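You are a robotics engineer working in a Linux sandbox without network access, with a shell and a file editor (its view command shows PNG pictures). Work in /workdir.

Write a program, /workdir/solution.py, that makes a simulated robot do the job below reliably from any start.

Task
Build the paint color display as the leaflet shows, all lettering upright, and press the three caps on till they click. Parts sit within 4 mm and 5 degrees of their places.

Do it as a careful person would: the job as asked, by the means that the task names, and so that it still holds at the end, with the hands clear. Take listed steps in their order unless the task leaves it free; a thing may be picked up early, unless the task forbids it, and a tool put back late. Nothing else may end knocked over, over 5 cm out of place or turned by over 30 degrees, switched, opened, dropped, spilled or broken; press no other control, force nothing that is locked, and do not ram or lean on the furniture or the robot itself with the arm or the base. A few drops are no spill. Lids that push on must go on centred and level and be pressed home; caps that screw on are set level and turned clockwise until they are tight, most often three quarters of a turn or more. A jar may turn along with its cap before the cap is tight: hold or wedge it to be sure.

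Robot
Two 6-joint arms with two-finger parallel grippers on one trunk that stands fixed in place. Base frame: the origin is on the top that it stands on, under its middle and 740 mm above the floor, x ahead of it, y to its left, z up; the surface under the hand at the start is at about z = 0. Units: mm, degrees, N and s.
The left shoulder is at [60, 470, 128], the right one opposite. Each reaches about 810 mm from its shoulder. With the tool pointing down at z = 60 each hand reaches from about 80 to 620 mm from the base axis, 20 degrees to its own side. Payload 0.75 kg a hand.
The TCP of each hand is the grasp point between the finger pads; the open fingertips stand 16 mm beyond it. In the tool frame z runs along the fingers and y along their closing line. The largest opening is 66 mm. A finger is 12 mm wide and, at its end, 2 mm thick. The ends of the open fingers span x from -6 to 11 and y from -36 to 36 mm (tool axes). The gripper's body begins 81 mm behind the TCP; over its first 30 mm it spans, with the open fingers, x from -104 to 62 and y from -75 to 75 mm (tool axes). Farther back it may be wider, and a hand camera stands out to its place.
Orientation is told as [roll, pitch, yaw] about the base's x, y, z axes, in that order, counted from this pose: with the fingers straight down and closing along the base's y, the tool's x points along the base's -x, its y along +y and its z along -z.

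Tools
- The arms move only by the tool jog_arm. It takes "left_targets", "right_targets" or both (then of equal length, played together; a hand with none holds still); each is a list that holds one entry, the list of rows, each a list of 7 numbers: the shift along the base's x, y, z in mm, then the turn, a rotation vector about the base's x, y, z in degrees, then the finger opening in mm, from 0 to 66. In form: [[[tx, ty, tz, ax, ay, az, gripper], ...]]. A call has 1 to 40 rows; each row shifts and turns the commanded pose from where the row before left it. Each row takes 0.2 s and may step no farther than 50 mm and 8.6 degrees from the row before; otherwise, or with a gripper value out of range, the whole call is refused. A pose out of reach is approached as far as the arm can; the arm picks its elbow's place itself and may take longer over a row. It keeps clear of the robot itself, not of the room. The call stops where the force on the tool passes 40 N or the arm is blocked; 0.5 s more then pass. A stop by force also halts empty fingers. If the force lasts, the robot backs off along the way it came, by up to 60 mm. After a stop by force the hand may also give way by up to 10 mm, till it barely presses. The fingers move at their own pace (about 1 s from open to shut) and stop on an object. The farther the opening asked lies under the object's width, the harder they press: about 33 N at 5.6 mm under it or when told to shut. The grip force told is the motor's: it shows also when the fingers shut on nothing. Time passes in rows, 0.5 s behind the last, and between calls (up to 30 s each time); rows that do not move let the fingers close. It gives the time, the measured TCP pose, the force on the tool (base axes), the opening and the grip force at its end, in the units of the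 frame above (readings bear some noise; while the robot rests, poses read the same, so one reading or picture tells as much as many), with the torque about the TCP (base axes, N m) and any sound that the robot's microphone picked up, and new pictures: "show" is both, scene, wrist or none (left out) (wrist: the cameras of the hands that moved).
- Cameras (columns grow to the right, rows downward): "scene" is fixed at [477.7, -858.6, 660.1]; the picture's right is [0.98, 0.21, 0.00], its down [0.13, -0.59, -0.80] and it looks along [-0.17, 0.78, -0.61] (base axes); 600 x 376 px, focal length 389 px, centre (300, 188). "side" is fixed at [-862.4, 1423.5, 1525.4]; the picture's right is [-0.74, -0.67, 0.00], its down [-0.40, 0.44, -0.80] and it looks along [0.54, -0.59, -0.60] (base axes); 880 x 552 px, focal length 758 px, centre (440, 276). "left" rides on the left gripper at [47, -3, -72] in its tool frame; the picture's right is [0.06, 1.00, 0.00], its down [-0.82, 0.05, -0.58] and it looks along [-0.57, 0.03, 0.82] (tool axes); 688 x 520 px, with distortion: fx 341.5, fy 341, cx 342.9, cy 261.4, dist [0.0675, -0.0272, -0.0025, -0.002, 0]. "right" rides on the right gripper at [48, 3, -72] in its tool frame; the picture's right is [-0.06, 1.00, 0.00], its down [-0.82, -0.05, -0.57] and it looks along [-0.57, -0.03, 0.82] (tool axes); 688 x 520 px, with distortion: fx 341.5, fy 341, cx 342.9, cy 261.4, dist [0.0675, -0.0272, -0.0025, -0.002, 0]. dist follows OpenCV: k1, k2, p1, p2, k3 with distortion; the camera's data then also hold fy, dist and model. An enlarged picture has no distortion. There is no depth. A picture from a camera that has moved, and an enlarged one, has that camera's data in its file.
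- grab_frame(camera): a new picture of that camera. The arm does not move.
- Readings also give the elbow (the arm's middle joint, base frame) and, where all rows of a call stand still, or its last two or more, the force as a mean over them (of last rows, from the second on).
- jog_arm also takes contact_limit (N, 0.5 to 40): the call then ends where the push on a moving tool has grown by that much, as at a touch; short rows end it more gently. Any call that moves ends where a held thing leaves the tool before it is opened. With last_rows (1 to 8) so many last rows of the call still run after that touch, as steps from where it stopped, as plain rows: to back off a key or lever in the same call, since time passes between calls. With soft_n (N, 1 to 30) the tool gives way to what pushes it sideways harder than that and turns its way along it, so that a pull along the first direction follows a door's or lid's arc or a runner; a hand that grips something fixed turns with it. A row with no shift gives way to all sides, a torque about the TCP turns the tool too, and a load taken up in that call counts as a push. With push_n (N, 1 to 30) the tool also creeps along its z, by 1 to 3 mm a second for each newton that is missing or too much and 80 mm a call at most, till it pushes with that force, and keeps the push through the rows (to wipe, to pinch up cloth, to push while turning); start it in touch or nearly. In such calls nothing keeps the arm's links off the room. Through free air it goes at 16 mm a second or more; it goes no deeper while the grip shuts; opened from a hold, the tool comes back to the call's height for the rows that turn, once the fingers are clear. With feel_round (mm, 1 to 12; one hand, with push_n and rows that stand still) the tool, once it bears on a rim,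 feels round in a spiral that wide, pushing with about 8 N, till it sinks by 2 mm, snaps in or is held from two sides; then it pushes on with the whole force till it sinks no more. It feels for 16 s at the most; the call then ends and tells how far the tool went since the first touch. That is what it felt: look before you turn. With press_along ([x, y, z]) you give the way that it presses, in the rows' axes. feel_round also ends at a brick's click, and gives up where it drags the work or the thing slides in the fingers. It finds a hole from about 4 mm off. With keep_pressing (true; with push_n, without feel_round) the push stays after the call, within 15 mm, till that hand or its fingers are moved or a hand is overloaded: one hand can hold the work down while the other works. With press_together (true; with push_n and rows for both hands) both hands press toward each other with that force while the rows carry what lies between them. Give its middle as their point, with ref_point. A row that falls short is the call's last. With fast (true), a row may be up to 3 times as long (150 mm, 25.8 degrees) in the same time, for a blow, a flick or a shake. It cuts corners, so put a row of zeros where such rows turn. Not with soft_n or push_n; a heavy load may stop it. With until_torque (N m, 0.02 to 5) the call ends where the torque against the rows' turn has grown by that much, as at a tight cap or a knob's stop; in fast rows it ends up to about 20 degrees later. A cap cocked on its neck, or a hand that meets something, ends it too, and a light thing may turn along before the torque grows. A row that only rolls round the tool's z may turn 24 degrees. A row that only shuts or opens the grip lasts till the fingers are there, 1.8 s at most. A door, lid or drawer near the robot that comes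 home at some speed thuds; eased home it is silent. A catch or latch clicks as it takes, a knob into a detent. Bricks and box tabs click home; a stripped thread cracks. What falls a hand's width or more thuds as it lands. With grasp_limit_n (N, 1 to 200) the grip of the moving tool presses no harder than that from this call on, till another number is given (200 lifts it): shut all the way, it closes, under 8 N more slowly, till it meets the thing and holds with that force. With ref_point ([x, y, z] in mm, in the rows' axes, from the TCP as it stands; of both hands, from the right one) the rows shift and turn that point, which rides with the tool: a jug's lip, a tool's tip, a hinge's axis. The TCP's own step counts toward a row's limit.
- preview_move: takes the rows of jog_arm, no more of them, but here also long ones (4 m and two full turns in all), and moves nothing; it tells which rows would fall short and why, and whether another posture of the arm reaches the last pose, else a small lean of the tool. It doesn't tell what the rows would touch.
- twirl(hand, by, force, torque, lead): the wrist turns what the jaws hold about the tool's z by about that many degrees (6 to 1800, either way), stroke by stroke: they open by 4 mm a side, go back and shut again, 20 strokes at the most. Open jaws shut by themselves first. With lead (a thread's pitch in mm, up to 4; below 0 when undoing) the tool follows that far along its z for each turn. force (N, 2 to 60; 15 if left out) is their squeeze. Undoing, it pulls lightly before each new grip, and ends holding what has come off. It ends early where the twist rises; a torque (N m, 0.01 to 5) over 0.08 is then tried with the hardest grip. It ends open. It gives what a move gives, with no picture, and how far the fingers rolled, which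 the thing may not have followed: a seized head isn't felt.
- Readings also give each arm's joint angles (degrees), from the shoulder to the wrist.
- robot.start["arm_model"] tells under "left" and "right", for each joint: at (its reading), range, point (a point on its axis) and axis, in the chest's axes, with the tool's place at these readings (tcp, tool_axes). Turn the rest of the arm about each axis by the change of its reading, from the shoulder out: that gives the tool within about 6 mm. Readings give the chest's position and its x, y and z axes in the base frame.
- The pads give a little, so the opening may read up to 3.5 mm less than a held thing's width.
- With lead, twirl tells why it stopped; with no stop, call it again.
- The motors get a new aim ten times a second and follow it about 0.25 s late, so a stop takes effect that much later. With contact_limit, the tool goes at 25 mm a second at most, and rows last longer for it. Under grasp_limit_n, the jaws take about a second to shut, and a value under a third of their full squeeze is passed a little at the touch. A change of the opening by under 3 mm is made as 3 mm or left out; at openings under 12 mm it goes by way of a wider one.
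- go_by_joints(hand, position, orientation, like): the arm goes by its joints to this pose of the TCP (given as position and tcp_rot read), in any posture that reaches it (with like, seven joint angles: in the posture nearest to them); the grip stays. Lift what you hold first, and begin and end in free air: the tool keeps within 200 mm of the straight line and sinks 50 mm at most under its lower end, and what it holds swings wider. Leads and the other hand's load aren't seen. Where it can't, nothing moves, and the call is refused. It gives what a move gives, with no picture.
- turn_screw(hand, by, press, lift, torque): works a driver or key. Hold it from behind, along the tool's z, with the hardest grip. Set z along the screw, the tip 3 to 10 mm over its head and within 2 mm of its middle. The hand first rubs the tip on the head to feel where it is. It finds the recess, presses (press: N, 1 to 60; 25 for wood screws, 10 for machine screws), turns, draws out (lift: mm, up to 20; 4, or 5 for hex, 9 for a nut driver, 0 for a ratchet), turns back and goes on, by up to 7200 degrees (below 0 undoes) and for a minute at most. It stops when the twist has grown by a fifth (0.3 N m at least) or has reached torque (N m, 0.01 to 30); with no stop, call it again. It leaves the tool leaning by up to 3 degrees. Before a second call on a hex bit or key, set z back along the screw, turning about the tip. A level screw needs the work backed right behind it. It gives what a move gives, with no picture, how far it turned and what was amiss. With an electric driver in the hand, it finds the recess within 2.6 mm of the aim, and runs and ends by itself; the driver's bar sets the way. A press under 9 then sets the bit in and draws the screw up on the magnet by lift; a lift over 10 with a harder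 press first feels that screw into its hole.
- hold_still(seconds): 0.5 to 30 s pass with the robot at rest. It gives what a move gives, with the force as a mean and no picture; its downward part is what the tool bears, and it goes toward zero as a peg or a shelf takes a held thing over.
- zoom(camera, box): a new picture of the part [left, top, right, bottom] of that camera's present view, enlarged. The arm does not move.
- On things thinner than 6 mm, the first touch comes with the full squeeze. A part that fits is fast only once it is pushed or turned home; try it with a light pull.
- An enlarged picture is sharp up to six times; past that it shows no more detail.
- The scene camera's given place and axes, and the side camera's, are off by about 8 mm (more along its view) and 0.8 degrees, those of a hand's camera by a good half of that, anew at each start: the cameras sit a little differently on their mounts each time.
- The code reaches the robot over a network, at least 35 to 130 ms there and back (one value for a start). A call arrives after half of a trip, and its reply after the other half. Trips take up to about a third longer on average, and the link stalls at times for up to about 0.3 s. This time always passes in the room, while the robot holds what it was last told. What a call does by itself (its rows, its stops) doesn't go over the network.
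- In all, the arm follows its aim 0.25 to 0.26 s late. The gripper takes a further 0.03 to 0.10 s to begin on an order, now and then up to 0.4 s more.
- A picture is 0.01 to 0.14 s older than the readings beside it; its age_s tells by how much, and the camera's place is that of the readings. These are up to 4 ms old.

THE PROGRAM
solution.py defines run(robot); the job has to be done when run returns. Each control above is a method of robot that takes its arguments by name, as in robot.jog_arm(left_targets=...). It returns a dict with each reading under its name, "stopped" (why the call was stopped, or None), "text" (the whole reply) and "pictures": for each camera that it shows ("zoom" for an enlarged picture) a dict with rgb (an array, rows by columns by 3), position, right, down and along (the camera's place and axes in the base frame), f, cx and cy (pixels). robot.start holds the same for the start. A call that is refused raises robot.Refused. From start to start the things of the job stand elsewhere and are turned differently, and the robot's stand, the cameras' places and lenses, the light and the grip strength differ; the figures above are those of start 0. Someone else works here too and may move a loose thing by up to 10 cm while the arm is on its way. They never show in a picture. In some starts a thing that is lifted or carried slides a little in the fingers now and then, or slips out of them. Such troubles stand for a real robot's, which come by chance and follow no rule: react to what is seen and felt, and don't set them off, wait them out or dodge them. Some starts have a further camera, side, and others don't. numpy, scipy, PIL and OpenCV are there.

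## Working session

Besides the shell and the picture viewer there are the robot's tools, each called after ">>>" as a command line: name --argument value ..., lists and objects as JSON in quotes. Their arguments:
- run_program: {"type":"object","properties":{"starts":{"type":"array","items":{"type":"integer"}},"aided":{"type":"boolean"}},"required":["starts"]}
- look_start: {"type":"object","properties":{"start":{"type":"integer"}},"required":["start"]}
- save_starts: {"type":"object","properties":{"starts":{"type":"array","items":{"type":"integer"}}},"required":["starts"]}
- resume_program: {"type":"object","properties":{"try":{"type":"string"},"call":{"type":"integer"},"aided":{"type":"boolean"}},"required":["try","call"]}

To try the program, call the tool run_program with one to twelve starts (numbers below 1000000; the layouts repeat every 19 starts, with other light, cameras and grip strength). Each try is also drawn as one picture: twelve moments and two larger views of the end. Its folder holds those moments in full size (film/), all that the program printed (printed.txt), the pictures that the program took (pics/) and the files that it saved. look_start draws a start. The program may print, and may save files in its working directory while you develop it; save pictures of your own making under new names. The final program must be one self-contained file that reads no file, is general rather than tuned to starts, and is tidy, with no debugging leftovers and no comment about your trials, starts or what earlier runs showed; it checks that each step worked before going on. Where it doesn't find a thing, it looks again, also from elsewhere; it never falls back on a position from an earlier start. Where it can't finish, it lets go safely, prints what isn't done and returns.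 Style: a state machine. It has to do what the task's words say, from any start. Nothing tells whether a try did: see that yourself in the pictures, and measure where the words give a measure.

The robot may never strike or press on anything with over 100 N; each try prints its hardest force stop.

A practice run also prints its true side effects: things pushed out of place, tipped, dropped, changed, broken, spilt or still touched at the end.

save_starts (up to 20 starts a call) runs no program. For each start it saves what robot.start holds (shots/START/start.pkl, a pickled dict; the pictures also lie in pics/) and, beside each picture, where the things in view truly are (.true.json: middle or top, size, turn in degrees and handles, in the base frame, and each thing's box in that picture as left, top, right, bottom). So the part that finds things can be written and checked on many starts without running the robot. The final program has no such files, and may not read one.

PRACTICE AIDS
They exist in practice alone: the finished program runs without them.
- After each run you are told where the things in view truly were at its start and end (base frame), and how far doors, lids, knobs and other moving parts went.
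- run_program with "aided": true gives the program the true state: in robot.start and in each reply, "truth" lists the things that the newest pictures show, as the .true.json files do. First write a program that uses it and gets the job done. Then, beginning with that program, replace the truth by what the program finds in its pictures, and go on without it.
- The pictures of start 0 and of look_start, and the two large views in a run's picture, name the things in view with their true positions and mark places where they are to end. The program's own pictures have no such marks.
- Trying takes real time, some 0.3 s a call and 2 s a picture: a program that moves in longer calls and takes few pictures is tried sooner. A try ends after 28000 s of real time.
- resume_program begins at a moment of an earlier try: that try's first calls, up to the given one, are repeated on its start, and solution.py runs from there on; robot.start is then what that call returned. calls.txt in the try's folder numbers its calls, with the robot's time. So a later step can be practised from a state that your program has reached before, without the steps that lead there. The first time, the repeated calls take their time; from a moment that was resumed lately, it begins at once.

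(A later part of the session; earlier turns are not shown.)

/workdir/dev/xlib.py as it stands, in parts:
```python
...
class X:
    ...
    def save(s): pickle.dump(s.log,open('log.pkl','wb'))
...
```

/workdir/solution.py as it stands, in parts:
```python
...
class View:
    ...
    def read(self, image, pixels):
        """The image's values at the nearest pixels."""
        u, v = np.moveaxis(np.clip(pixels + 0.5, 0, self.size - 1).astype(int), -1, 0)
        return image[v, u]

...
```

>>> run_program --starts '[103,110,111,112,114,115,116,117,118]' --aided true

```text
start 103: the program ran to its end; ended at 1624 s after 790 calls; force stops 0; side effects: none; picture: runs/041_start103/film.png
truly, at the start (base frame, mm): display plinth middle [432.0, 62.0, 17.0], turned -81.0 degrees; title sign middle [458.0, -109.0, 16.0], turned -7.0 degrees; top rail middle [180.0, 254.0, 6.0], turned -120.0 degrees; grooved post middle [414.0, -193.0, 93.0], turned -82.0 degrees; grooved post middle [422.0, -259.0, 93.0], turned -82.0 degrees; grooved post middle [431.0, -324.0, 93.0], turned -82.0 degrees; red sample slat middle [241.0, 16.0, 16.0], turned 143.0 degrees; orange sample slat middle [350.0, 519.0, 16.0], turned 9.0 degrees; yellow sample slat middle [472.0, 303.0, 16.0], turned 68.0 degrees; white sample slat middle [292.0, 424.0, 22.0], turned -90.0 degrees; black sample slat middle [418.0, 424.0, 22.0], turned -90.0 degrees; blue sample slat middle [208.0, 458.0, 16.0], turned -85.0 degrees; green sample slat middle [497.0, 418.0, 16.0], turned -92.0 degrees; pink sample slat middle [292.0, 316.0, 22.0], turned -90.0 degrees; china post cap middle [310.0, -23.0, 12.0], turned -171.0 degrees; china post cap middle [305.0, -385.0, 12.0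], turned -56.0 degrees
truly, at the end (base frame, mm): display plinth middle [432.0, 62.0, 17.0], turned -81.0 degrees; title sign middle [401.0, 56.0, 38.0], turned 99.0 degrees; top rail middle [446.0, 64.0, 170.0], turned 99.0 degrees; grooved post middle [430.0, 163.0, 99.0], turned -80.0 degrees; grooved post middle [462.0, -34.0, 99.0], turned -81.0 degrees; grooved post middle [446.0, 64.0, 99.0], turned -80.0 degrees; red sample slat middle [438.0, 113.0, 50.0], turned 99.0 degrees; orange sample slat middle [438.0, 113.0, 82.0], turned 99.0 degrees; yellow sample slat middle [438.0, 113.0, 114.0], turned 99.0 degrees; white sample slat middle [438.0, 113.0, 146.0], turned 99.0 degrees; black sample slat middle [454.0, 15.0, 50.0], turned 99.0 degrees; blue sample slat middle [454.0, 14.0, 82.0], turned 99.0 degrees; green sample slat middle [454.0, 14.0, 114.0], turned 99.0 degrees; pink sample slat middle [454.0, 15.0, 146.0], turned 99.0 degrees; china post cap middle [430.0, 162.0, 188.0], turned 45.0 degrees; china post cap middle [446.0, 64.0, 188.0], turned -167.0 degrees

start 110: the program ran to its end; ended at 1682 s after 880 calls; force stops 0; side effects: none; picture: runs/041_start110/film.png
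truly, at the start (base frame, mm): display plinth middle [216.0, -173.0, 17.0], turned -66.0 degrees; title sign middle [476.0, -85.0, 16.0], turned 65.0 degrees; top rail middle [181.0, 108.0, 6.0], turned 84.0 degrees; grooved post middle [430.0, -225.0, 93.0], turned -94.0 degrees; grooved post middle [426.0, -291.0, 93.0], turned -94.0 degrees; grooved post middle [422.0, -357.0, 93.0], turned -94.0 degrees; red sample slat middle [376.0, 135.0, 5.0], turned 175.0 degrees; orange sample slat middle [179.0, 337.0, 16.0], turned -16.0 degrees; yellow sample slat middle [274.0, 144.0, 16.0], turned 129.0 degrees; white sample slat middle [374.0, 450.0, 16.0], turned -40.0 degrees; black sample slat middle [484.0, 191.0, 16.0], turned 179.0 degrees; blue sample slat middle [394.0, 68.0, 16.0], turned 106.0 degrees; green sample slat middle [473.0, 371.0, 16.0], turned -85.0 degrees; pink sample slat middle [269.0, 35.0, 16.0], turned -67.0 degrees; china post cap middle [286.0, -398.0, 12.0], turned 179.0 degrees; china post cap middle [185.0, -367.0, 12.0], turned -122.0 degrees
truly, at the end (base frame, mm): display plinth middle [217.0, -173.0, 17.0], turned -66.0 degrees; title sign middle [187.0, -186.0, 38.0], turned 114.0 degrees; top rail middle [229.0, -167.0, 170.0], turned 114.0 degrees; grooved post middle [188.0, -76.0, 99.0], turned -65.0 degrees; grooved post middle [230.0, -167.0, 99.0], turned -66.0 degrees; grooved post middle [271.0, -259.0, 99.0], turned -65.0 degrees; red sample slat middle [209.0, -122.0, 50.0], turned 114.0 degrees; orange sample slat middle [209.0, -121.0, 82.0], turned 114.0 degrees; yellow sample slat middle [209.0, -121.0, 114.0], turned 114.0 degrees; white sample slat middle [208.0, -121.0, 146.0], turned 115.0 degrees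; black sample slat middle [251.0, -213.0, 50.0], turned 114.0 degrees; blue sample slat middle [250.0, -212.0, 82.0], turned -65.0 degrees; green sample slat middle [250.0, -212.0, 114.0], turned -65.0 degrees; pink sample slat middle [250.0, -212.0, 146.0], turned 115.0 degrees; china post cap middle [230.0, -167.0, 188.0], turned -57.0 degrees; china post cap middle [271.0, -259.0, 188.0], turned -145.0 degrees

start 111: the program ran to its end; ended at 1746 s after 885 calls; force stops 0; side effects: none; picture: runs/041_start111/film.png
truly, at the start (base frame, mm): display plinth middle [349.0, -6.0, 17.0], turned -76.0 degrees; title sign middle [189.0, -26.0, 4.0], turned -102.0 degrees; top rail middle [177.0, 71.0, 6.0], turned -122.0 degrees; grooved post middle [327.0, -207.0, 93.0], turned -84.0 degrees; grooved post middle [334.0, -273.0, 93.0], turned -84.0 degrees; grooved post middle [340.0, -339.0, 93.0], turned -84.0 degrees; red sample slat middle [284.0, 266.0, 22.0], turned -90.0 degrees; orange sample slat middle [326.0, 374.0, 22.0], turned -90.0 degrees; yellow sample slat middle [471.0, 310.0, 16.0], turned 37.0 degrees; white sample slat middle [294.0, 493.0, 16.0], turned -42.0 degrees; black sample slat middle [505.0, 404.0, 16.0], turned 149.0 degrees; blue sample slat middle [467.0, 86.0, 16.0], turned -101.0 degrees; green sample slat middle [173.0, 341.0, 16.0], turned 51.0 degrees; pink sample slat middle [72.0, 217.0, 16.0], turned 159.0 degrees; china post cap middle [181.0, -236.0, 12.0], turned -26.0 degrees; china post cap middle [329.0, -466.0, 12.0], turned -47.0 degrees
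truly, at the end (base frame, mm): display plinth middle [349.0, -6.0, 17.0], turned -77.0 degrees; title sign middle [318.0, -12.0, 38.0], turned -76.0 degrees; top rail middle [363.0, -2.0, 170.0], turned -77.0 degrees; grooved post middle [363.0, -2.0, 99.0], turned -77.0 degrees; grooved post middle [386.0, -99.0, 99.0], turned -77.0 degrees; grooved post middle [340.0, 95.0, 99.0], turned -77.0 degrees; red sample slat middle [351.0, 46.0, 50.0], turned 103.0 degrees; orange sample slat middle [351.0, 47.0, 82.0], turned 103.0 degrees; yellow sample slat middle [351.0, 47.0, 114.0], turned -77.0 degrees; white sample slat middle [351.0, 47.0, 146.0], turned 103.0 degrees; black sample slat middle [375.0, -51.0, 50.0], turned 103.0 degrees; blue sample slat middle [375.0, -50.0, 82.0], turned 104.0 degrees; green sample slat middle [375.0, -50.0, 114.0], turned -76.0 degrees; pink sample slat middle [375.0, -50.0, 146.0], turned -76.0 degrees; china post cap middle [340.0, 95.0, 188.0], turned 57.0 degrees; china post cap middle [363.0, -2.0, 188.0], turned 90.0 degrees

start 112: the program ran to its end; ended at 1552 s after 816 calls; force stops 0; side effects: none; picture: runs/041_start112/film.png
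truly, at the start (base frame, mm): display plinth middle [304.0, 62.0, 17.0], turned -92.0 degrees; title sign middle [121.0, -74.0, 16.0], turned -111.0 degrees; top rail middle [191.0, 63.0, 6.0], turned -93.0 degrees; grooved post middle [386.0, -138.0, 93.0], turned -90.0 degrees; grooved post middle [386.0, -204.0, 93.0], turned -90.0 degrees; grooved post middle [386.0, -270.0, 93.0], turned -90.0 degrees; red sample slat middle [126.0, 151.0, 16.0], turned -88.0 degrees; orange sample slat middle [347.0, 240.0, 16.0], turned -6.0 degrees; yellow sample slat middle [425.0, 130.0, 16.0], turned 178.0 degrees; white sample slat middle [242.0, 424.0, 22.0], turned -90.0 degrees; black sample slat middle [438.0, 274.0, 16.0], turned 94.0 degrees; blue sample slat middle [237.0, 537.0, 16.0], turned 174.0 degrees; green sample slat middle [151.0, 283.0, 16.0], turned -91.0 degrees; pink sample slat middle [533.0, 326.0, 16.0], turned -171.0 degrees; china post cap middle [202.0, -135.0, 12.0], turned 156.0 degrees; china post cap middle [99.0, -319.0, 12.0], turned -126.0 degrees
truly, at the end (base frame, mm): display plinth middle [304.0, 62.0, 17.0], turned -92.0 degrees; title sign middle [272.0, 63.0, 38.0], turned -92.0 degrees; top rail middle [318.0, 62.0, 170.0], turned 88.0 degrees; grooved post middle [318.0, 61.0, 99.0], turned -92.0 degrees; grooved post middle [314.0, -38.0, 99.0], turned -92.0 degrees; grooved post middle [322.0, 161.0, 99.0], turned -92.0 degrees; red sample slat middle [320.0, 111.0, 50.0], turned 88.0 degrees; orange sample slat middle [320.0, 112.0, 82.0], turned 88.0 degrees; yellow sample slat middle [320.0, 112.0, 114.0], turned -92.0 degrees; white sample slat middle [320.0, 112.0, 146.0], turned 88.0 degrees; black sample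 slat middle [316.0, 11.0, 50.0], turned -92.0 degrees; blue sample slat middle [316.0, 11.0, 82.0], turned -92.0 degrees; green sample slat middle [316.0, 12.0, 114.0], turned 88.0 degrees; pink sample slat middle [316.0, 12.0, 146.0], turned 88.0 degrees; china post cap middle [322.0, 161.0, 188.0], turned -129.0 degrees; china post cap middle [314.0, -38.0, 188.0], turned -18.0 degrees

start 114: the program ran to its end; ended at 1578 s after 785 calls; force stops 0; side effects: none; picture: runs/041_start114/film.png
truly, at the start (base frame, mm): display plinth middle [399.0, -45.0, 17.0], turned -80.0 degrees; title sign middle [535.0, -391.0, 16.0], turned 105.0 degrees; top rail middle [233.0, -17.0, 6.0], turned 78.0 degrees; grooved post middle [471.0, -296.0, 93.0], turned -97.0 degrees; grooved post middle [464.0, -361.0, 93.0], turned -97.0 degrees; grooved post middle [456.0, -427.0, 93.0], turned -97.0 degrees; red sample slat middle [84.0, 204.0, 16.0], turned -2.0 degrees; orange sample slat middle [182.0, 173.0, 16.0], turned -126.0 degrees; yellow sample slat middle [414.0, 137.0, 16.0], turned -165.0 degrees; white sample slat middle [254.0, 347.0, 16.0], turned 79.0 degrees; black sample slat middle [459.0, 427.0, 16.0], turned -175.0 degrees; blue sample slat middle [376.0, 216.0, 22.0], turned -90.0 degrees; green sample slat middle [163.0, 343.0, 16.0], turned 54.0 degrees; pink sample slat middle [534.0, 303.0, 16.0], turned -18.0 degrees; china post cap middle [111.0, 0.0, 12.0], turned 74.0 degrees; china post cap middle [316.0, -253.0, 12.0], turned -147.0 degrees
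truly, at the end (base frame, mm): display plinth middle [399.0, -45.0, 17.0], turned -80.0 degrees; title sign middle [368.0, -50.0, 38.0], turned 100.0 degrees; top rail middle [412.0, -42.0, 170.0], turned 100.0 degrees; grooved post middle [413.0, -42.0, 99.0], turned -80.0 degrees; grooved post middle [430.0, -141.0, 99.0], turned -80.0 degrees; grooved post middle [396.0, 56.0, 99.0], turned -80.0 degrees; red sample slat middle [404.0, 7.0, 50.0], turned 100.0 degrees; orange sample slat middle [405.0, 7.0, 82.0], turned -80.0 degrees; yellow sample slat middle [404.0, 7.0, 114.0], turned -80.0 degrees; white sample slat middle [405.0, 7.0, 146.0], turned -80.0 degrees; black sample slat middle [421.0, -91.0, 50.0], turned -80.0 degrees; blue sample slat middle [421.0, -91.0, 82.0], turned -80.0 degrees; green sample slat middle [421.0, -91.0, 114.0], turned -80.0 degrees; pink sample slat middle [421.0, -92.0, 146.0], turned -80.0 degrees; china post cap middle [396.0, 56.0, 188.0], turned -152.0 degrees; china post cap middle [430.0, -141.0, 188.0], turned 57.0 degrees

start 115: the program ran to its end; ended at 1731 s after 833 calls; force stops 0; side effects: none; picture: runs/041_start115/film.png
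truly, at the start (base frame, mm): display plinth middle [379.0, -48.0, 17.0], turned -90.0 degrees; title sign middle [182.0, -195.0, 16.0], turned -35.0 degrees; top rail middle [240.0, -30.0, 6.0], turned -90.0 degrees; grooved post middle [371.0, -272.0, 93.0], turned -82.0 degrees; grooved post middle [380.0, -337.0, 93.0], turned -82.0 degrees; grooved post middle [388.0, -403.0, 93.0], turned -82.0 degrees; red sample slat middle [575.0, 229.0, 16.0], turned 69.0 degrees; orange sample slat middle [276.0, 114.0, 16.0], turned -177.0 degrees; yellow sample slat middle [541.0, 411.0, 16.0], turned 136.0 degrees; white sample slat middle [503.0, 272.0, 16.0], turned 115.0 degrees; black sample slat middle [268.0, 426.0, 16.0], turned 162.0 degrees; blue sample slat middle [172.0, 80.0, 16.0], turned -48.0 degrees; green sample slat middle [334.0, 324.0, 22.0], turned -90.0 degrees; pink sample slat middle [117.0, 253.0, 16.0], turned 83.0 degrees; china post cap middle [478.0, -92.0, 12.0], turned -43.0 degrees; china post cap middle [173.0, -37.0, 12.0], turned 165.0 degrees
truly, at the end (base frame, mm): display plinth middle [379.0, -48.0, 17.0], turned -90.0 degrees; title sign middle [347.0, -47.0, 38.0], turned 90.0 degrees; top rail middle [393.0, -47.0, 170.0], turned -90.0 degrees; grooved post middle [393.0, -48.0, 99.0], turned -90.0 degrees; grooved post middle [392.0, -147.0, 99.0], turned -90.0 degrees; grooved post middle [393.0, 52.0, 99.0], turned -90.0 degrees; red sample slat middle [393.0, 3.0, 50.0], turned 90.0 degrees; orange sample slat middle [393.0, 2.0, 82.0], turned 90.0 degrees; yellow sample slat middle [393.0, 3.0, 114.0], turned 90.0 degrees; white sample slat middle [393.0, 3.0, 146.0], turned 90.0 degrees; black sample slat middle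 [392.0, -97.0, 50.0], turned 90.0 degrees; blue sample slat middle [393.0, -97.0, 82.0], turned -90.0 degrees; green sample slat middle [393.0, -97.0, 114.0], turned 90.0 degrees; pink sample slat middle [393.0, -97.0, 146.0], turned 90.0 degrees; china post cap middle [392.0, -147.0, 188.0], turned 173.0 degrees; china post cap middle [393.0, 52.0, 188.0], turned -136.0 degrees

start 116: the program ran to its end; ended at 1655 s after 811 calls; force stops 0; side effects: none; picture: runs/041_start116/film.png
truly, at the start (base frame, mm): display plinth middle [356.0, 14.0, 17.0], turned -101.0 degrees; title sign middle [209.0, -229.0, 16.0], turned 143.0 degrees; top rail middle [242.0, 30.0, 6.0], turned -90.0 degrees; grooved post middle [444.0, -260.0, 93.0], turned -98.0 degrees; grooved post middle [435.0, -325.0, 93.0], turned -98.0 degrees; grooved post middle [426.0, -391.0, 93.0], turned -98.0 degrees; red sample slat middle [334.0, 266.0, 22.0], turned -90.0 degrees; orange sample slat middle [188.0, 201.0, 16.0], turned 103.0 degrees; yellow sample slat middle [559.0, 295.0, 16.0], turned 24.0 degrees; white sample slat middle [115.0, 284.0, 16.0], turned 12.0 degrees; black sample slat middle [487.0, 481.0, 16.0], turned 1.0 degrees; blue sample slat middle [491.0, 168.0, 16.0], turned 99.0 degrees; green sample slat middle [334.0, 374.0, 22.0], turned -90.0 degrees; pink sample slat middle [165.0, 31.0, 16.0], turned -105.0 degrees; china post cap middle [403.0, -160.0, 12.0], turned 132.0 degrees; china post cap middle [187.0, -130.0, 12.0], turned -57.0 degrees
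truly, at the end (base frame, mm): display plinth middle [356.0, 14.0, 17.0], turned -101.0 degrees; title sign middle [324.0, 20.0, 38.0], turned 79.0 degrees; top rail middle [370.0, 12.0, 170.0], turned -101.0 degrees; grooved post middle [370.0, 12.0, 99.0], turned -101.0 degrees; grooved post middle [351.0, -86.0, 99.0], turned -101.0 degrees; grooved post middle [388.0, 110.0, 99.0], turned -101.0 degrees; red sample slat middle [379.0, 61.0, 50.0], turned 79.0 degrees; orange sample slat middle [379.0, 61.0, 82.0], turned -101.0 degrees; yellow sample slat middle [379.0, 62.0, 114.0], turned -101.0 degrees; white sample slat middle [379.0, 62.0, 146.0], turned 79.0 degrees; black sample slat middle [361.0, -36.0, 50.0], turned -101.0 degrees; blue sample slat middle [360.0, -37.0, 82.0], turned 79.0 degrees; green sample slat middle [361.0, -36.0, 114.0], turned 79.0 degrees; pink sample slat middle [361.0, -36.0, 146.0], turned -101.0 degrees; china post cap middle [351.0, -86.0, 188.0], turned -139.0 degrees; china post cap middle [388.0, 110.0, 188.0], turned 29.0 degrees

start 117: the program ran to its end; ended at 1694 s after 874 calls; force stops 0; side effects: none; picture: runs/041_start117/film.png
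truly, at the start (base frame, mm): display plinth middle [364.0, -18.0, 17.0], turned -89.0 degrees; title sign middle [525.0, -322.0, 16.0], turned 101.0 degrees; top rail middle [243.0, 65.0, 6.0], turned 93.0 degrees; grooved post middle [443.0, -218.0, 93.0], turned -84.0 degrees; grooved post middle [451.0, -284.0, 93.0], turned -84.0 degrees; grooved post middle [458.0, -349.0, 93.0], turned -84.0 degrees; red sample slat middle [234.0, 395.0, 16.0], turned -106.0 degrees; orange sample slat middle [123.0, 176.0, 16.0], turned -37.0 degrees; yellow sample slat middle [458.0, 211.0, 16.0], turned -130.0 degrees; white sample slat middle [172.0, 247.0, 16.0], turned 10.0 degrees; black sample slat middle [520.0, 400.0, 16.0], turned 167.0 degrees; blue sample slat middle [139.0, -1.0, 16.0], turned 140.0 degrees; green sample slat middle [634.0, 269.0, 16.0], turned 7.0 degrees; pink sample slat middle [424.0, 149.0, 16.0], turned 173.0 degrees; china post cap middle [257.0, -190.0, 12.0], turned 131.0 degrees; china post cap middle [287.0, -359.0, 12.0], turned 10.0 degrees
truly, at the end (base frame, mm): display plinth middle [365.0, -18.0, 17.0], turned -89.0 degrees; title sign middle [333.0, -18.0, 38.0], turned 91.0 degrees; top rail middle [379.0, -17.0, 170.0], turned 92.0 degrees; grooved post middle [379.0, -17.0, 99.0], turned -89.0 degrees; grooved post middle [381.0, -117.0, 99.0], turned -88.0 degrees; grooved post middle [376.0, 83.0, 99.0], turned -89.0 degrees; red sample slat middle [377.0, 32.0, 50.0], turned 92.0 degrees; orange sample slat middle [378.0, 32.0, 82.0], turned 91.0 degrees; yellow sample slat middle [378.0, 32.0, 114.0], turned 91.0 degrees; white sample slat middle [377.0, 32.0, 146.0], turned 92.0 degrees; black sample slat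 middle [380.0, -68.0, 50.0], turned 92.0 degrees; blue sample slat middle [380.0, -67.0, 82.0], turned 92.0 degrees; green sample slat middle [380.0, -68.0, 114.0], turned 92.0 degrees; pink sample slat middle [380.0, -68.0, 146.0], turned 92.0 degrees; china post cap middle [379.0, -17.0, 188.0], turned -3.0 degrees; china post cap middle [381.0, -117.0, 188.0], turned -180.0 degrees

start 118: the program ran to its end; ended at 1747 s after 830 calls; force stops 0; side effects: none; picture: runs/041_start118/film.png
truly, at the start (base frame, mm): display plinth middle [355.0, -30.0, 17.0], turned -90.0 degrees; title sign middle [344.0, -451.0, 16.0], turned 81.0 degrees; top rail middle [466.0, -84.0, 6.0], turned 91.0 degrees; grooved post middle [302.0, -229.0, 93.0], turned -70.0 degrees; grooved post middle [325.0, -291.0, 93.0], turned -70.0 degrees; grooved post middle [347.0, -353.0, 93.0], turned -70.0 degrees; red sample slat middle [533.0, 313.0, 16.0], turned -14.0 degrees; orange sample slat middle [325.0, 443.0, 16.0], turned -177.0 degrees; yellow sample slat middle [483.0, 199.0, 16.0], turned -66.0 degrees; white sample slat middle [233.0, 65.0, 16.0], turned 11.0 degrees; black sample slat middle [467.0, 95.0, 16.0], turned -50.0 degrees; blue sample slat middle [195.0, 260.0, 16.0], turned -95.0 degrees; green sample slat middle [80.0, 294.0, 16.0], turned -125.0 degrees; pink sample slat middle [176.0, 149.0, 16.0], turned -90.0 degrees; china post cap middle [207.0, -63.0, 12.0], turned 117.0 degrees; china post cap middle [543.0, -406.0, 12.0], turned -114.0 degrees
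truly, at the end (base frame, mm): display plinth middle [355.0, -30.0, 17.0], turned -90.0 degrees; title sign middle [323.0, -31.0, 38.0], turned 90.0 degrees; top rail middle [369.0, -31.0, 170.0], turned 90.0 degrees; grooved post middle [369.0, -31.0, 99.0], turned -90.0 degrees; grooved post middle [369.0, -131.0, 99.0], turned -90.0 degrees; grooved post middle [369.0, 69.0, 99.0], turned -90.0 degrees; red sample slat middle [368.0, 19.0, 50.0], turned -90.0 degrees; orange sample slat middle [369.0, 19.0, 82.0], turned -90.0 degrees; yellow sample slat middle [369.0, 19.0, 114.0], turned -90.0 degrees; white sample slat middle [369.0, 19.0, 146.0], turned -90.0 degrees; black sample slat middle [368.0, -80.0, 50.0], turned -90.0 degrees; blue sample slat middle [368.0, -80.0, 82.0], turned 90.0 degrees; green sample slat middle [369.0, -81.0, 114.0], turned 90.0 degrees; pink sample slat middle [369.0, -81.0, 146.0], turned -90.0 degrees; china post cap middle [369.0, 69.0, 188.0], turned -106.0 degrees; china post cap middle [369.0, -31.0, 188.0], turned -65.0 degrees
```

```bash
cd /workdir; for r in runs/041_start*; do echo "== $r"; grep -v '^ *$' $r/printed.txt | grep -E 'DROP|REFOUND|Trace|Error|STOPPED|STATE (drag|search|let_go|recover)|^[a-z]' | cut -c1-200; done
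```

```text
== runs/041_start103
the display is built
== runs/041_start110
[202 332s] STOPPED stopped in row 16 (left hand): the held thing left the tool; the commanded pose is now the measured one
the left arm stopped: stopped in row 16 (left hand): the held thing left the tool; the commanded pose is now the measured one
[202 332s] STATE recover 3 red cpu 51
the red has slipped out
[202 332s] STATE search 3 red cpu 51
[208 338s] REFOUND red [362.  78.   6.] t93 nearest ('red sample slat', [361.0, 77.0, 5.0], 90)
the blue is not where it was
[222 380s] STATE recover 3 red blue? cpu 66
[227 394s] REFOUND blue [415.  74.   4.] t91 nearest ('blue sample slat', [413.0, 72.0, 5.0], 90)
the red is not home yet
the green has slid in the fingers
[521 986s] STATE recover 8 green cpu 121
the display is built
== runs/041_start111
the display is built
== runs/041_start112
the display is built
== runs/041_start114
the display is built
== runs/041_start115
the left hand met something on its way to the red
[197 347s] STATE recover 3 red cpu 48
the green has slid in the fingers
[462 951s] STATE recover 8 green cpu 105
the display is built
== runs/041_start116
the display is built
== runs/041_start117
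the pink does not come into line
[599 1153s] STATE recover 10 pink cpu 128
[643 1224s] STOPPED stopped in row 10 (right hand): the held thing left the tool; the commanded pose is now the measured one
the right arm stopped: stopped in row 10 (right hand): the held thing left the tool; the commanded pose is now the measured one
[643 1224s] STATE recover 11 rail cpu 134
the rail has slipped out
[643 1224s] STATE search 11 rail cpu 134
[647 1231s] REFOUND rail [255.  59.   3.] t2 nearest ('top rail', [247.0, 63.0, 6.0], 0)
the display is built
== runs/041_start118
the sign did not enter
[799 1680s] STATE recover 15 sign cpu 167
the display is built
```

View /workdir/runs/041_start110/film.png

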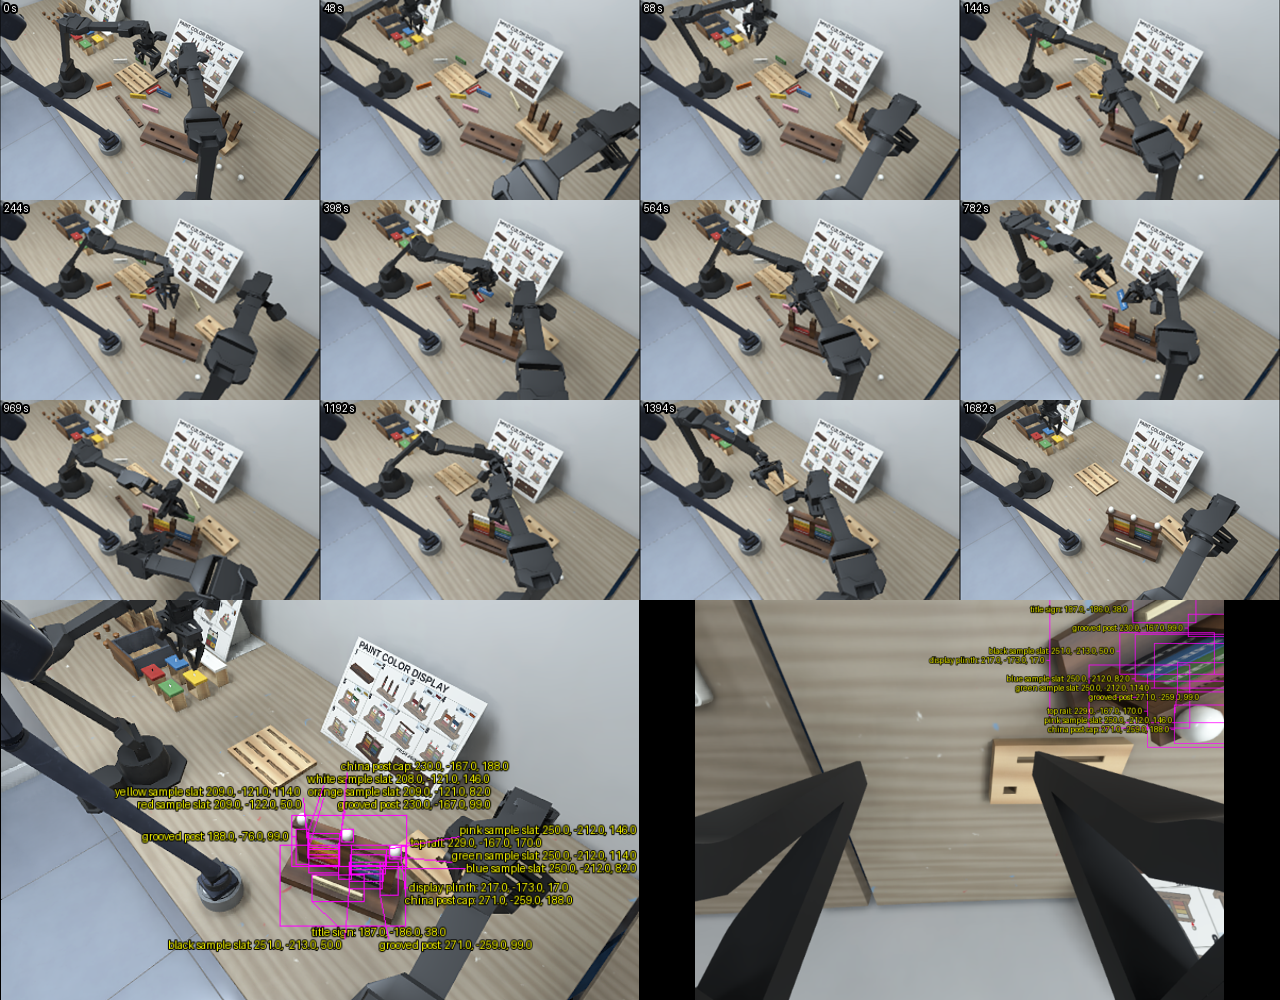

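```bash
cd /workdir; for r in runs/041_start*; do grep TRUTH $r/printed.txt | tail -1 | cut -c1-620; done; ls runs/041_start111/pics | tail -12; ls runs/041_start111/film; cat dev/build.py
```

```text
[786 1606s] TRUTH plinth [432.0, 62.0, 17.0] -81.0 title[1,-32,21]y0t0 top[0,14,153]y0t0 grooved[-100,14,82]y1t0 grooved[100,15,82]y0t0 grooved[0,14,82]y1t0 red[-49,14,33]y0t0 orange[-49,14,65]y0t0 yellow[-49,14,97]y0t0 white[-49,14,129]y0t0 black[50,14,33]y0t0 blue[51,14,65]y0t0 green[51,14,97]y0t0 pink[50,14,129]y0t0 china[-99,14,171]y-54t0 china[0,14,171]y-86t0
[876 1667s] TRUTH plinth [217.0, -173.0, 17.0] -66.0 title[0,-33,21]y0t0 top[-1,13,153]y0t0 grooved[-100,13,82]y1t0 grooved[0,14,82]y0t0 grooved[101,14,82]y1t0 red[-50,13,33]y0t0 orange[-51,14,65]y0t0 yellow[-51,14,97]y0t0 white[-51,13,129]y1t0 black[50,15,33]y0t0 blue[49,14,65]y1t0 green[49,14,97]y1t0 pink[49,14,129]y1t0 china[0,14,171]y9t0 china[101,14,171]y-79t0
[881 1730s] TRUTH plinth [349.0, -6.0, 17.0] -77.0 title[-1,-32,21]y1t0 top[-1,15,153]y0t0 grooved[-1,15,82]y0t0 grooved[99,15,82]y0t0 grooved[-100,14,82]y0t0 red[-50,14,33]y0t0 orange[-51,14,65]y0t0 yellow[-51,14,97]y0t0 white[-51,14,129]y0t0 black[50,15,33]y0t0 blue[49,15,65]y1t0 green[49,15,97]y1t0 pink[49,15,129]y1t0 china[-100,14,171]y-46t0 china[-1,15,171]y-13t1
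[811 1533s] TRUTH plinth [304.0, 62.0, 17.0] -92.0 title[0,-32,21]y0t0 top[0,14,153]y0t0 grooved[1,14,82]y0t0 grooved[100,13,82]y0t0 grooved[-100,15,82]y0t0 red[-50,14,33]y0t0 orange[-51,14,65]y0t0 yellow[-51,14,97]y0t0 white[-51,14,129]y0t0 black[51,14,33]y0t0 blue[51,14,65]y0t0 green[50,14,97]y0t0 pink[50,14,129]y0t0 china[-100,15,171]y-37t0 china[100,13,171]y74t0
[781 1561s] TRUTH plinth [399.0, -45.0, 17.0] -80.0 title[0,-31,21]y0t0 top[-1,13,153]y0t0 grooved[-1,14,82]y0t0 grooved[100,14,82]y0t0 grooved[-100,15,82]y0t0 red[-50,14,33]y0t0 orange[-50,15,65]y0t0 yellow[-50,14,97]y0t0 white[-50,15,129]y0t0 black[49,14,33]y0t0 blue[49,14,65]y0t0 green[49,14,97]y0t0 pink[50,14,129]y0t0 china[-100,15,171]y-72t0 china[100,14,171]y-43t0
[829 1712s] TRUTH plinth [379.0, -48.0, 17.0] -90.0 title[-1,-32,21]y0t0 top[-1,14,153]y0t0 grooved[0,14,82]y0t0 grooved[99,13,82]y0t0 grooved[-100,14,82]y0t0 red[-51,14,33]y0t0 orange[-50,14,65]y0t0 yellow[-51,14,97]y0t0 white[-51,14,129]y0t0 black[49,13,33]y0t0 blue[49,14,65]y0t0 green[49,14,97]y0t0 pink[49,14,129]y0t0 china[99,13,171]y83t0 china[-100,14,171]y-46t0
[806 1635s] TRUTH plinth [356.0, 14.0, 17.0] -101.0 title[0,-33,21]y0t0 top[-1,14,153]y0t0 grooved[-1,14,82]y0t0 grooved[99,14,82]y0t0 grooved[-100,13,82]y0t0 red[-51,14,33]y0t0 orange[-51,14,65]y0t0 yellow[-52,13,97]y0t0 white[-52,13,129]y0t0 black[48,14,33]y0t0 blue[49,14,65]y0t0 green[48,14,97]y0t0 pink[48,14,129]y0t0 china[99,14,171]y-38t0 china[-100,13,171]y-50t0
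[870 1677s] TRUTH plinth [365.0, -18.0, 17.0] -89.0 title[-1,-32,21]y0t0 top[-1,14,153]y1t0 grooved[-1,14,82]y0t0 grooved[99,14,82]y1t0 grooved[-101,13,82]y0t0 red[-50,13,33]y1t0 orange[-50,14,65]y0t0 yellow[-50,14,97]y0t0 white[-50,13,129]y1t0 black[50,14,33]y1t0 blue[49,14,65]y1t0 green[50,14,97]y1t0 pink[50,14,129]y1t0 china[-1,14,171]y86t0 china[99,14,171]y89t0
[825 1724s] TRUTH plinth [355.0, -30.0, 17.0] -90.0 title[1,-32,21]y0t0 top[1,14,153]y0t0 grooved[1,14,82]y0t0 grooved[101,14,82]y0t0 grooved[-99,14,82]y0t0 red[-49,13,33]y0t0 orange[-49,14,65]y0t0 yellow[-49,14,97]y0t0 white[-49,14,129]y0t0 black[50,13,33]y0t0 blue[50,13,65]y0t0 green[51,14,97]y0t0 pink[51,14,129]y0t0 china[-99,14,171]y-16t0 china[1,14,171]y25t0
901_zoom.json
901_zoom.png
904_zoom.json
904_zoom.png
905_right.json
905_right.png
920_zoom.json
920_zoom.png
941_zoom.json
941_zoom.png
946_zoom.json
946_zoom.png
00_0s.png
01_49s.png
02_97s.png
03_169s.png
04_270s.png
05_425s.png
06_583s.png
07_769s.png
08_959s.png
09_1187s.png
10_1469s.png
11_1746s.png
"""python dev/build.py [main.py]: concatenates src into solution.py; with an argument, adds the dev hooks and that file"""
import glob,sys
text='\n\n'.join(open(f).read().rstrip('\n')+'\n' for f in sorted(glob.glob('/workdir/src/[0-9]*.py')))
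if len(sys.argv)>1:
    text+='\n\n'+open('/workdir/dev/hooks.py').read()
    if sys.argv[1]!='-': text+='\n\n'+open(sys.argv[1]).read()
else: text=''.join(l for l in text.splitlines(True) if not l.lstrip().startswith('say('))
compile(text,'solution.py','exec'); open('/workdir/solution.py','w').write(text); print(text.count('\n'),'lines')
```

```bash
cd /workdir; python - <<'E'
from PIL import Image
import glob
ims=[]
for s in (111,114,116,118):
    fs=sorted(glob.glob(f'runs/041_start{s}/pics/*_zoom.png'))
    im=Image.open(fs[-1]).convert('RGB'); im.thumbnail((500,400)); ims.append(im)
W=Image.new('RGB',(1000,800),'white')
for k,im in enumerate(ims): W.paste(im,(500*(k%2),400*(k//2)))
W.save('/tmp/m.png')
E
ls pics | head -20
```

```text
(no output)
```

View /tmp/m.png

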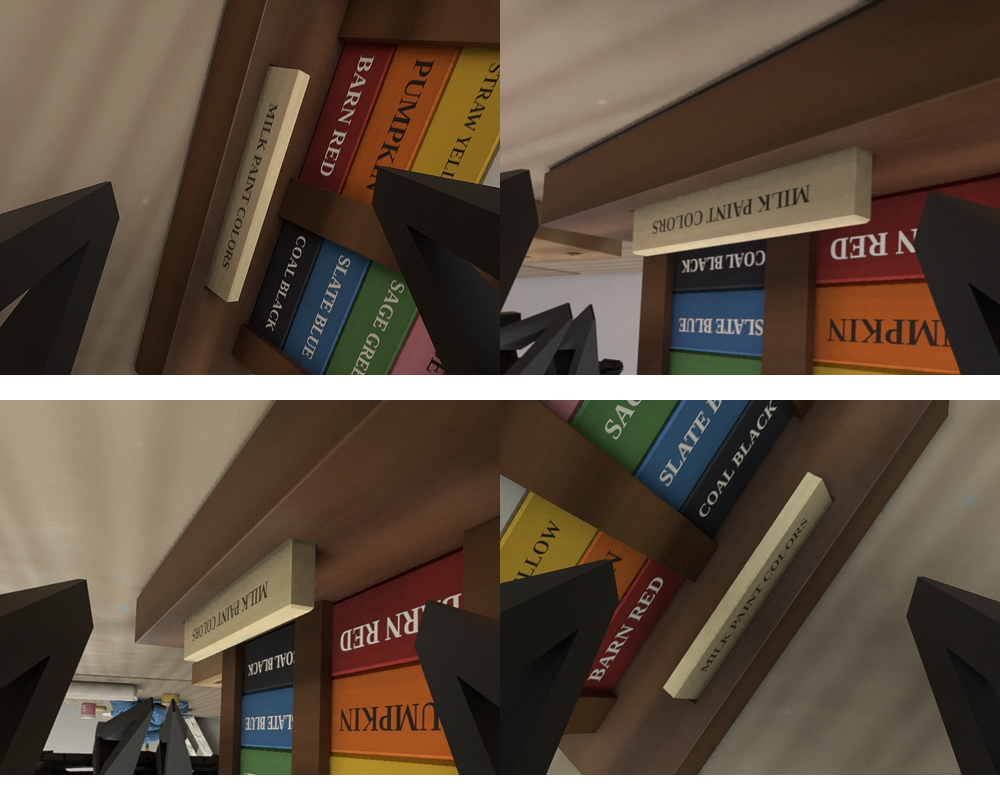

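```bash
cd /workdir; python dev/build.py; python - <<'E'
import ast,re,collections,builtins,symtable
src=open('solution.py').read(); tree=ast.parse(src)
words=collections.Counter(re.findall(r'[A-Za-z_]\w*',src))
defs=[]
for n in ast.walk(tree):
    if isinstance(n,(ast.FunctionDef,ast.ClassDef)): defs.append(n.name)
    if isinstance(n,ast.Name) and isinstance(n.ctx,ast.Store): defs.append(n.id)
    if isinstance(n,ast.Attribute) and isinstance(n.ctx,ast.Store): defs.append(n.attr)
print('once:',sorted({d for d in defs if words[d]==1}))
# attributes stored never loaded
st={n.attr for n in ast.walk(tree) if isinstance(n,ast.Attribute) and isinstance(n.ctx,ast.Store)}
ld={n.attr for n in ast.walk(tree) if isinstance(n,ast.Attribute) and isinstance(n.ctx,ast.Load)}
print('attr unused',st-ld)
meth={f.name for c in ast.walk(tree) if isinstance(c,ast.ClassDef) for f in c.body if isinstance(f,ast.FunctionDef)}
print('methods unused',meth-ld)
for f in ast.walk(tree):
    if isinstance(f,ast.FunctionDef):
        s={n.id for n in ast.walk(f) if isinstance(n,ast.Name) and isinstance(n.ctx,ast.Store)}|{a.arg for a in f.args.args}
        l={n.id for n in ast.walk(f) if isinstance(n,ast.Name) and isinstance(n.ctx,ast.Load)}
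        u=s-l-{'_','self'}
        if u: print('local unused',f.name,f.lineno,u)
ns={}; exec(compile(src,'s','exec'),ns)
def walk(t):
    for s in t.get_symbols():
        if s.is_global() and s.is_referenced() and s.get_name() not in ns and not hasattr(builtins,s.get_name()): print('undefined',t.get_name(),s.get_name())
    for c in t.get_children(): walk(c)
walk(symtable.symtable(src,'s','exec'))
gl={n.id for n in ast.walk(tree) if isinstance(n,ast.Name) and isinstance(n.ctx,ast.Load)}
print('globals unused',[k for k in ns if k not in gl and not k.startswith('__')])
print('long',[(i+1,len(l)) for i,l in enumerate(src.splitlines()) if len(l)>120])
E
grep -nE 'truth|open\(|pickle|say|DEV|debug|trial|start[0-9 ]|TODO' solution.py | head -30
```

```text
2587 lines
once: []
attr unused {'miss'}
methods unused {'__init__'}
local unused lift 1909 {'belief'}
undefined top hand
undefined top i
undefined top j
undefined top axis
undefined top angle
globals unused ['run']
long [(839, 121), (1131, 124), (1660, 123), (1668, 128), (1787, 124), (2017, 128), (2296, 121), (2473, 124), (2563, 122)]
345:            sight = unit(eye - (start + end) / 2)
355:            points = start + np.outer((np.arange(count) + 1) / (count + 1), end - start) - inset * edge[12]
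450:        shape.edge(start * mirror, end * mirror, -Z, Z + 0.3 * out * mirror)
768:        if start is not None:
772:            self.pose, covariance = start @ twist(gain @ untwist(inv(start) @ self.expected)), near - gain @ near
956:        trials = np.array([(x, y, 0, yaw, 0, 0) for x, y, _ in places[:25]
960:            poses = np.tile(np.eye(4), (len(trials), 1, 1))
961:            poses[:, :3, :3] = Rotation.from_euler("ZYX", trials[:, 3:]).as_matrix() @ rest[:3, :3]
962:            poses[:, :2, 3], poses[:, 2, 3] = trials[:, :2], rest[2, 3]
963:            poses[:, :3, 3] += unit(self.eye[:3, 3] - poses[:, :3, 3]) * 25 * np.tanh(trials[:, 2:3])
965:            best = np.argsort(-total * (1 - 0.1 * (trials[:, 4:] ** 2).sum(1)))[:6]
967:            trials = np.vstack([trials[best], trials[best].repeat(20, 0) + steps])
968:        T, heading = poses[best[0]], trials[0, 3]
1045:        """Refines the pose of a known thing; says whether it was seen, or None if out of sight.
1123:        """The best of some more fits that start round a given one."""
1314:        start = self.belief.joints[hand]
1503:        start = belief.joints[hand]
1511:                nodes.append(start + share * (goal - start) + rng.normal([0, -20, 0, 0, 0, 0], 22) * DEG)
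1965:        """Brings a hand's camera to bear on some points and notes its place; says whether it could."""
1990:        """Measures a loose or held part with a hand's camera; says whether it was made out."""
2143:        """Tracks plinth, posts and rail; says whether any of them was seen."""
2228:        """Measures the held part and the display in enlarged views; says whether both were seen."""
2330:        """Looks for the part in its guides, at any height; says whether it is there.
```

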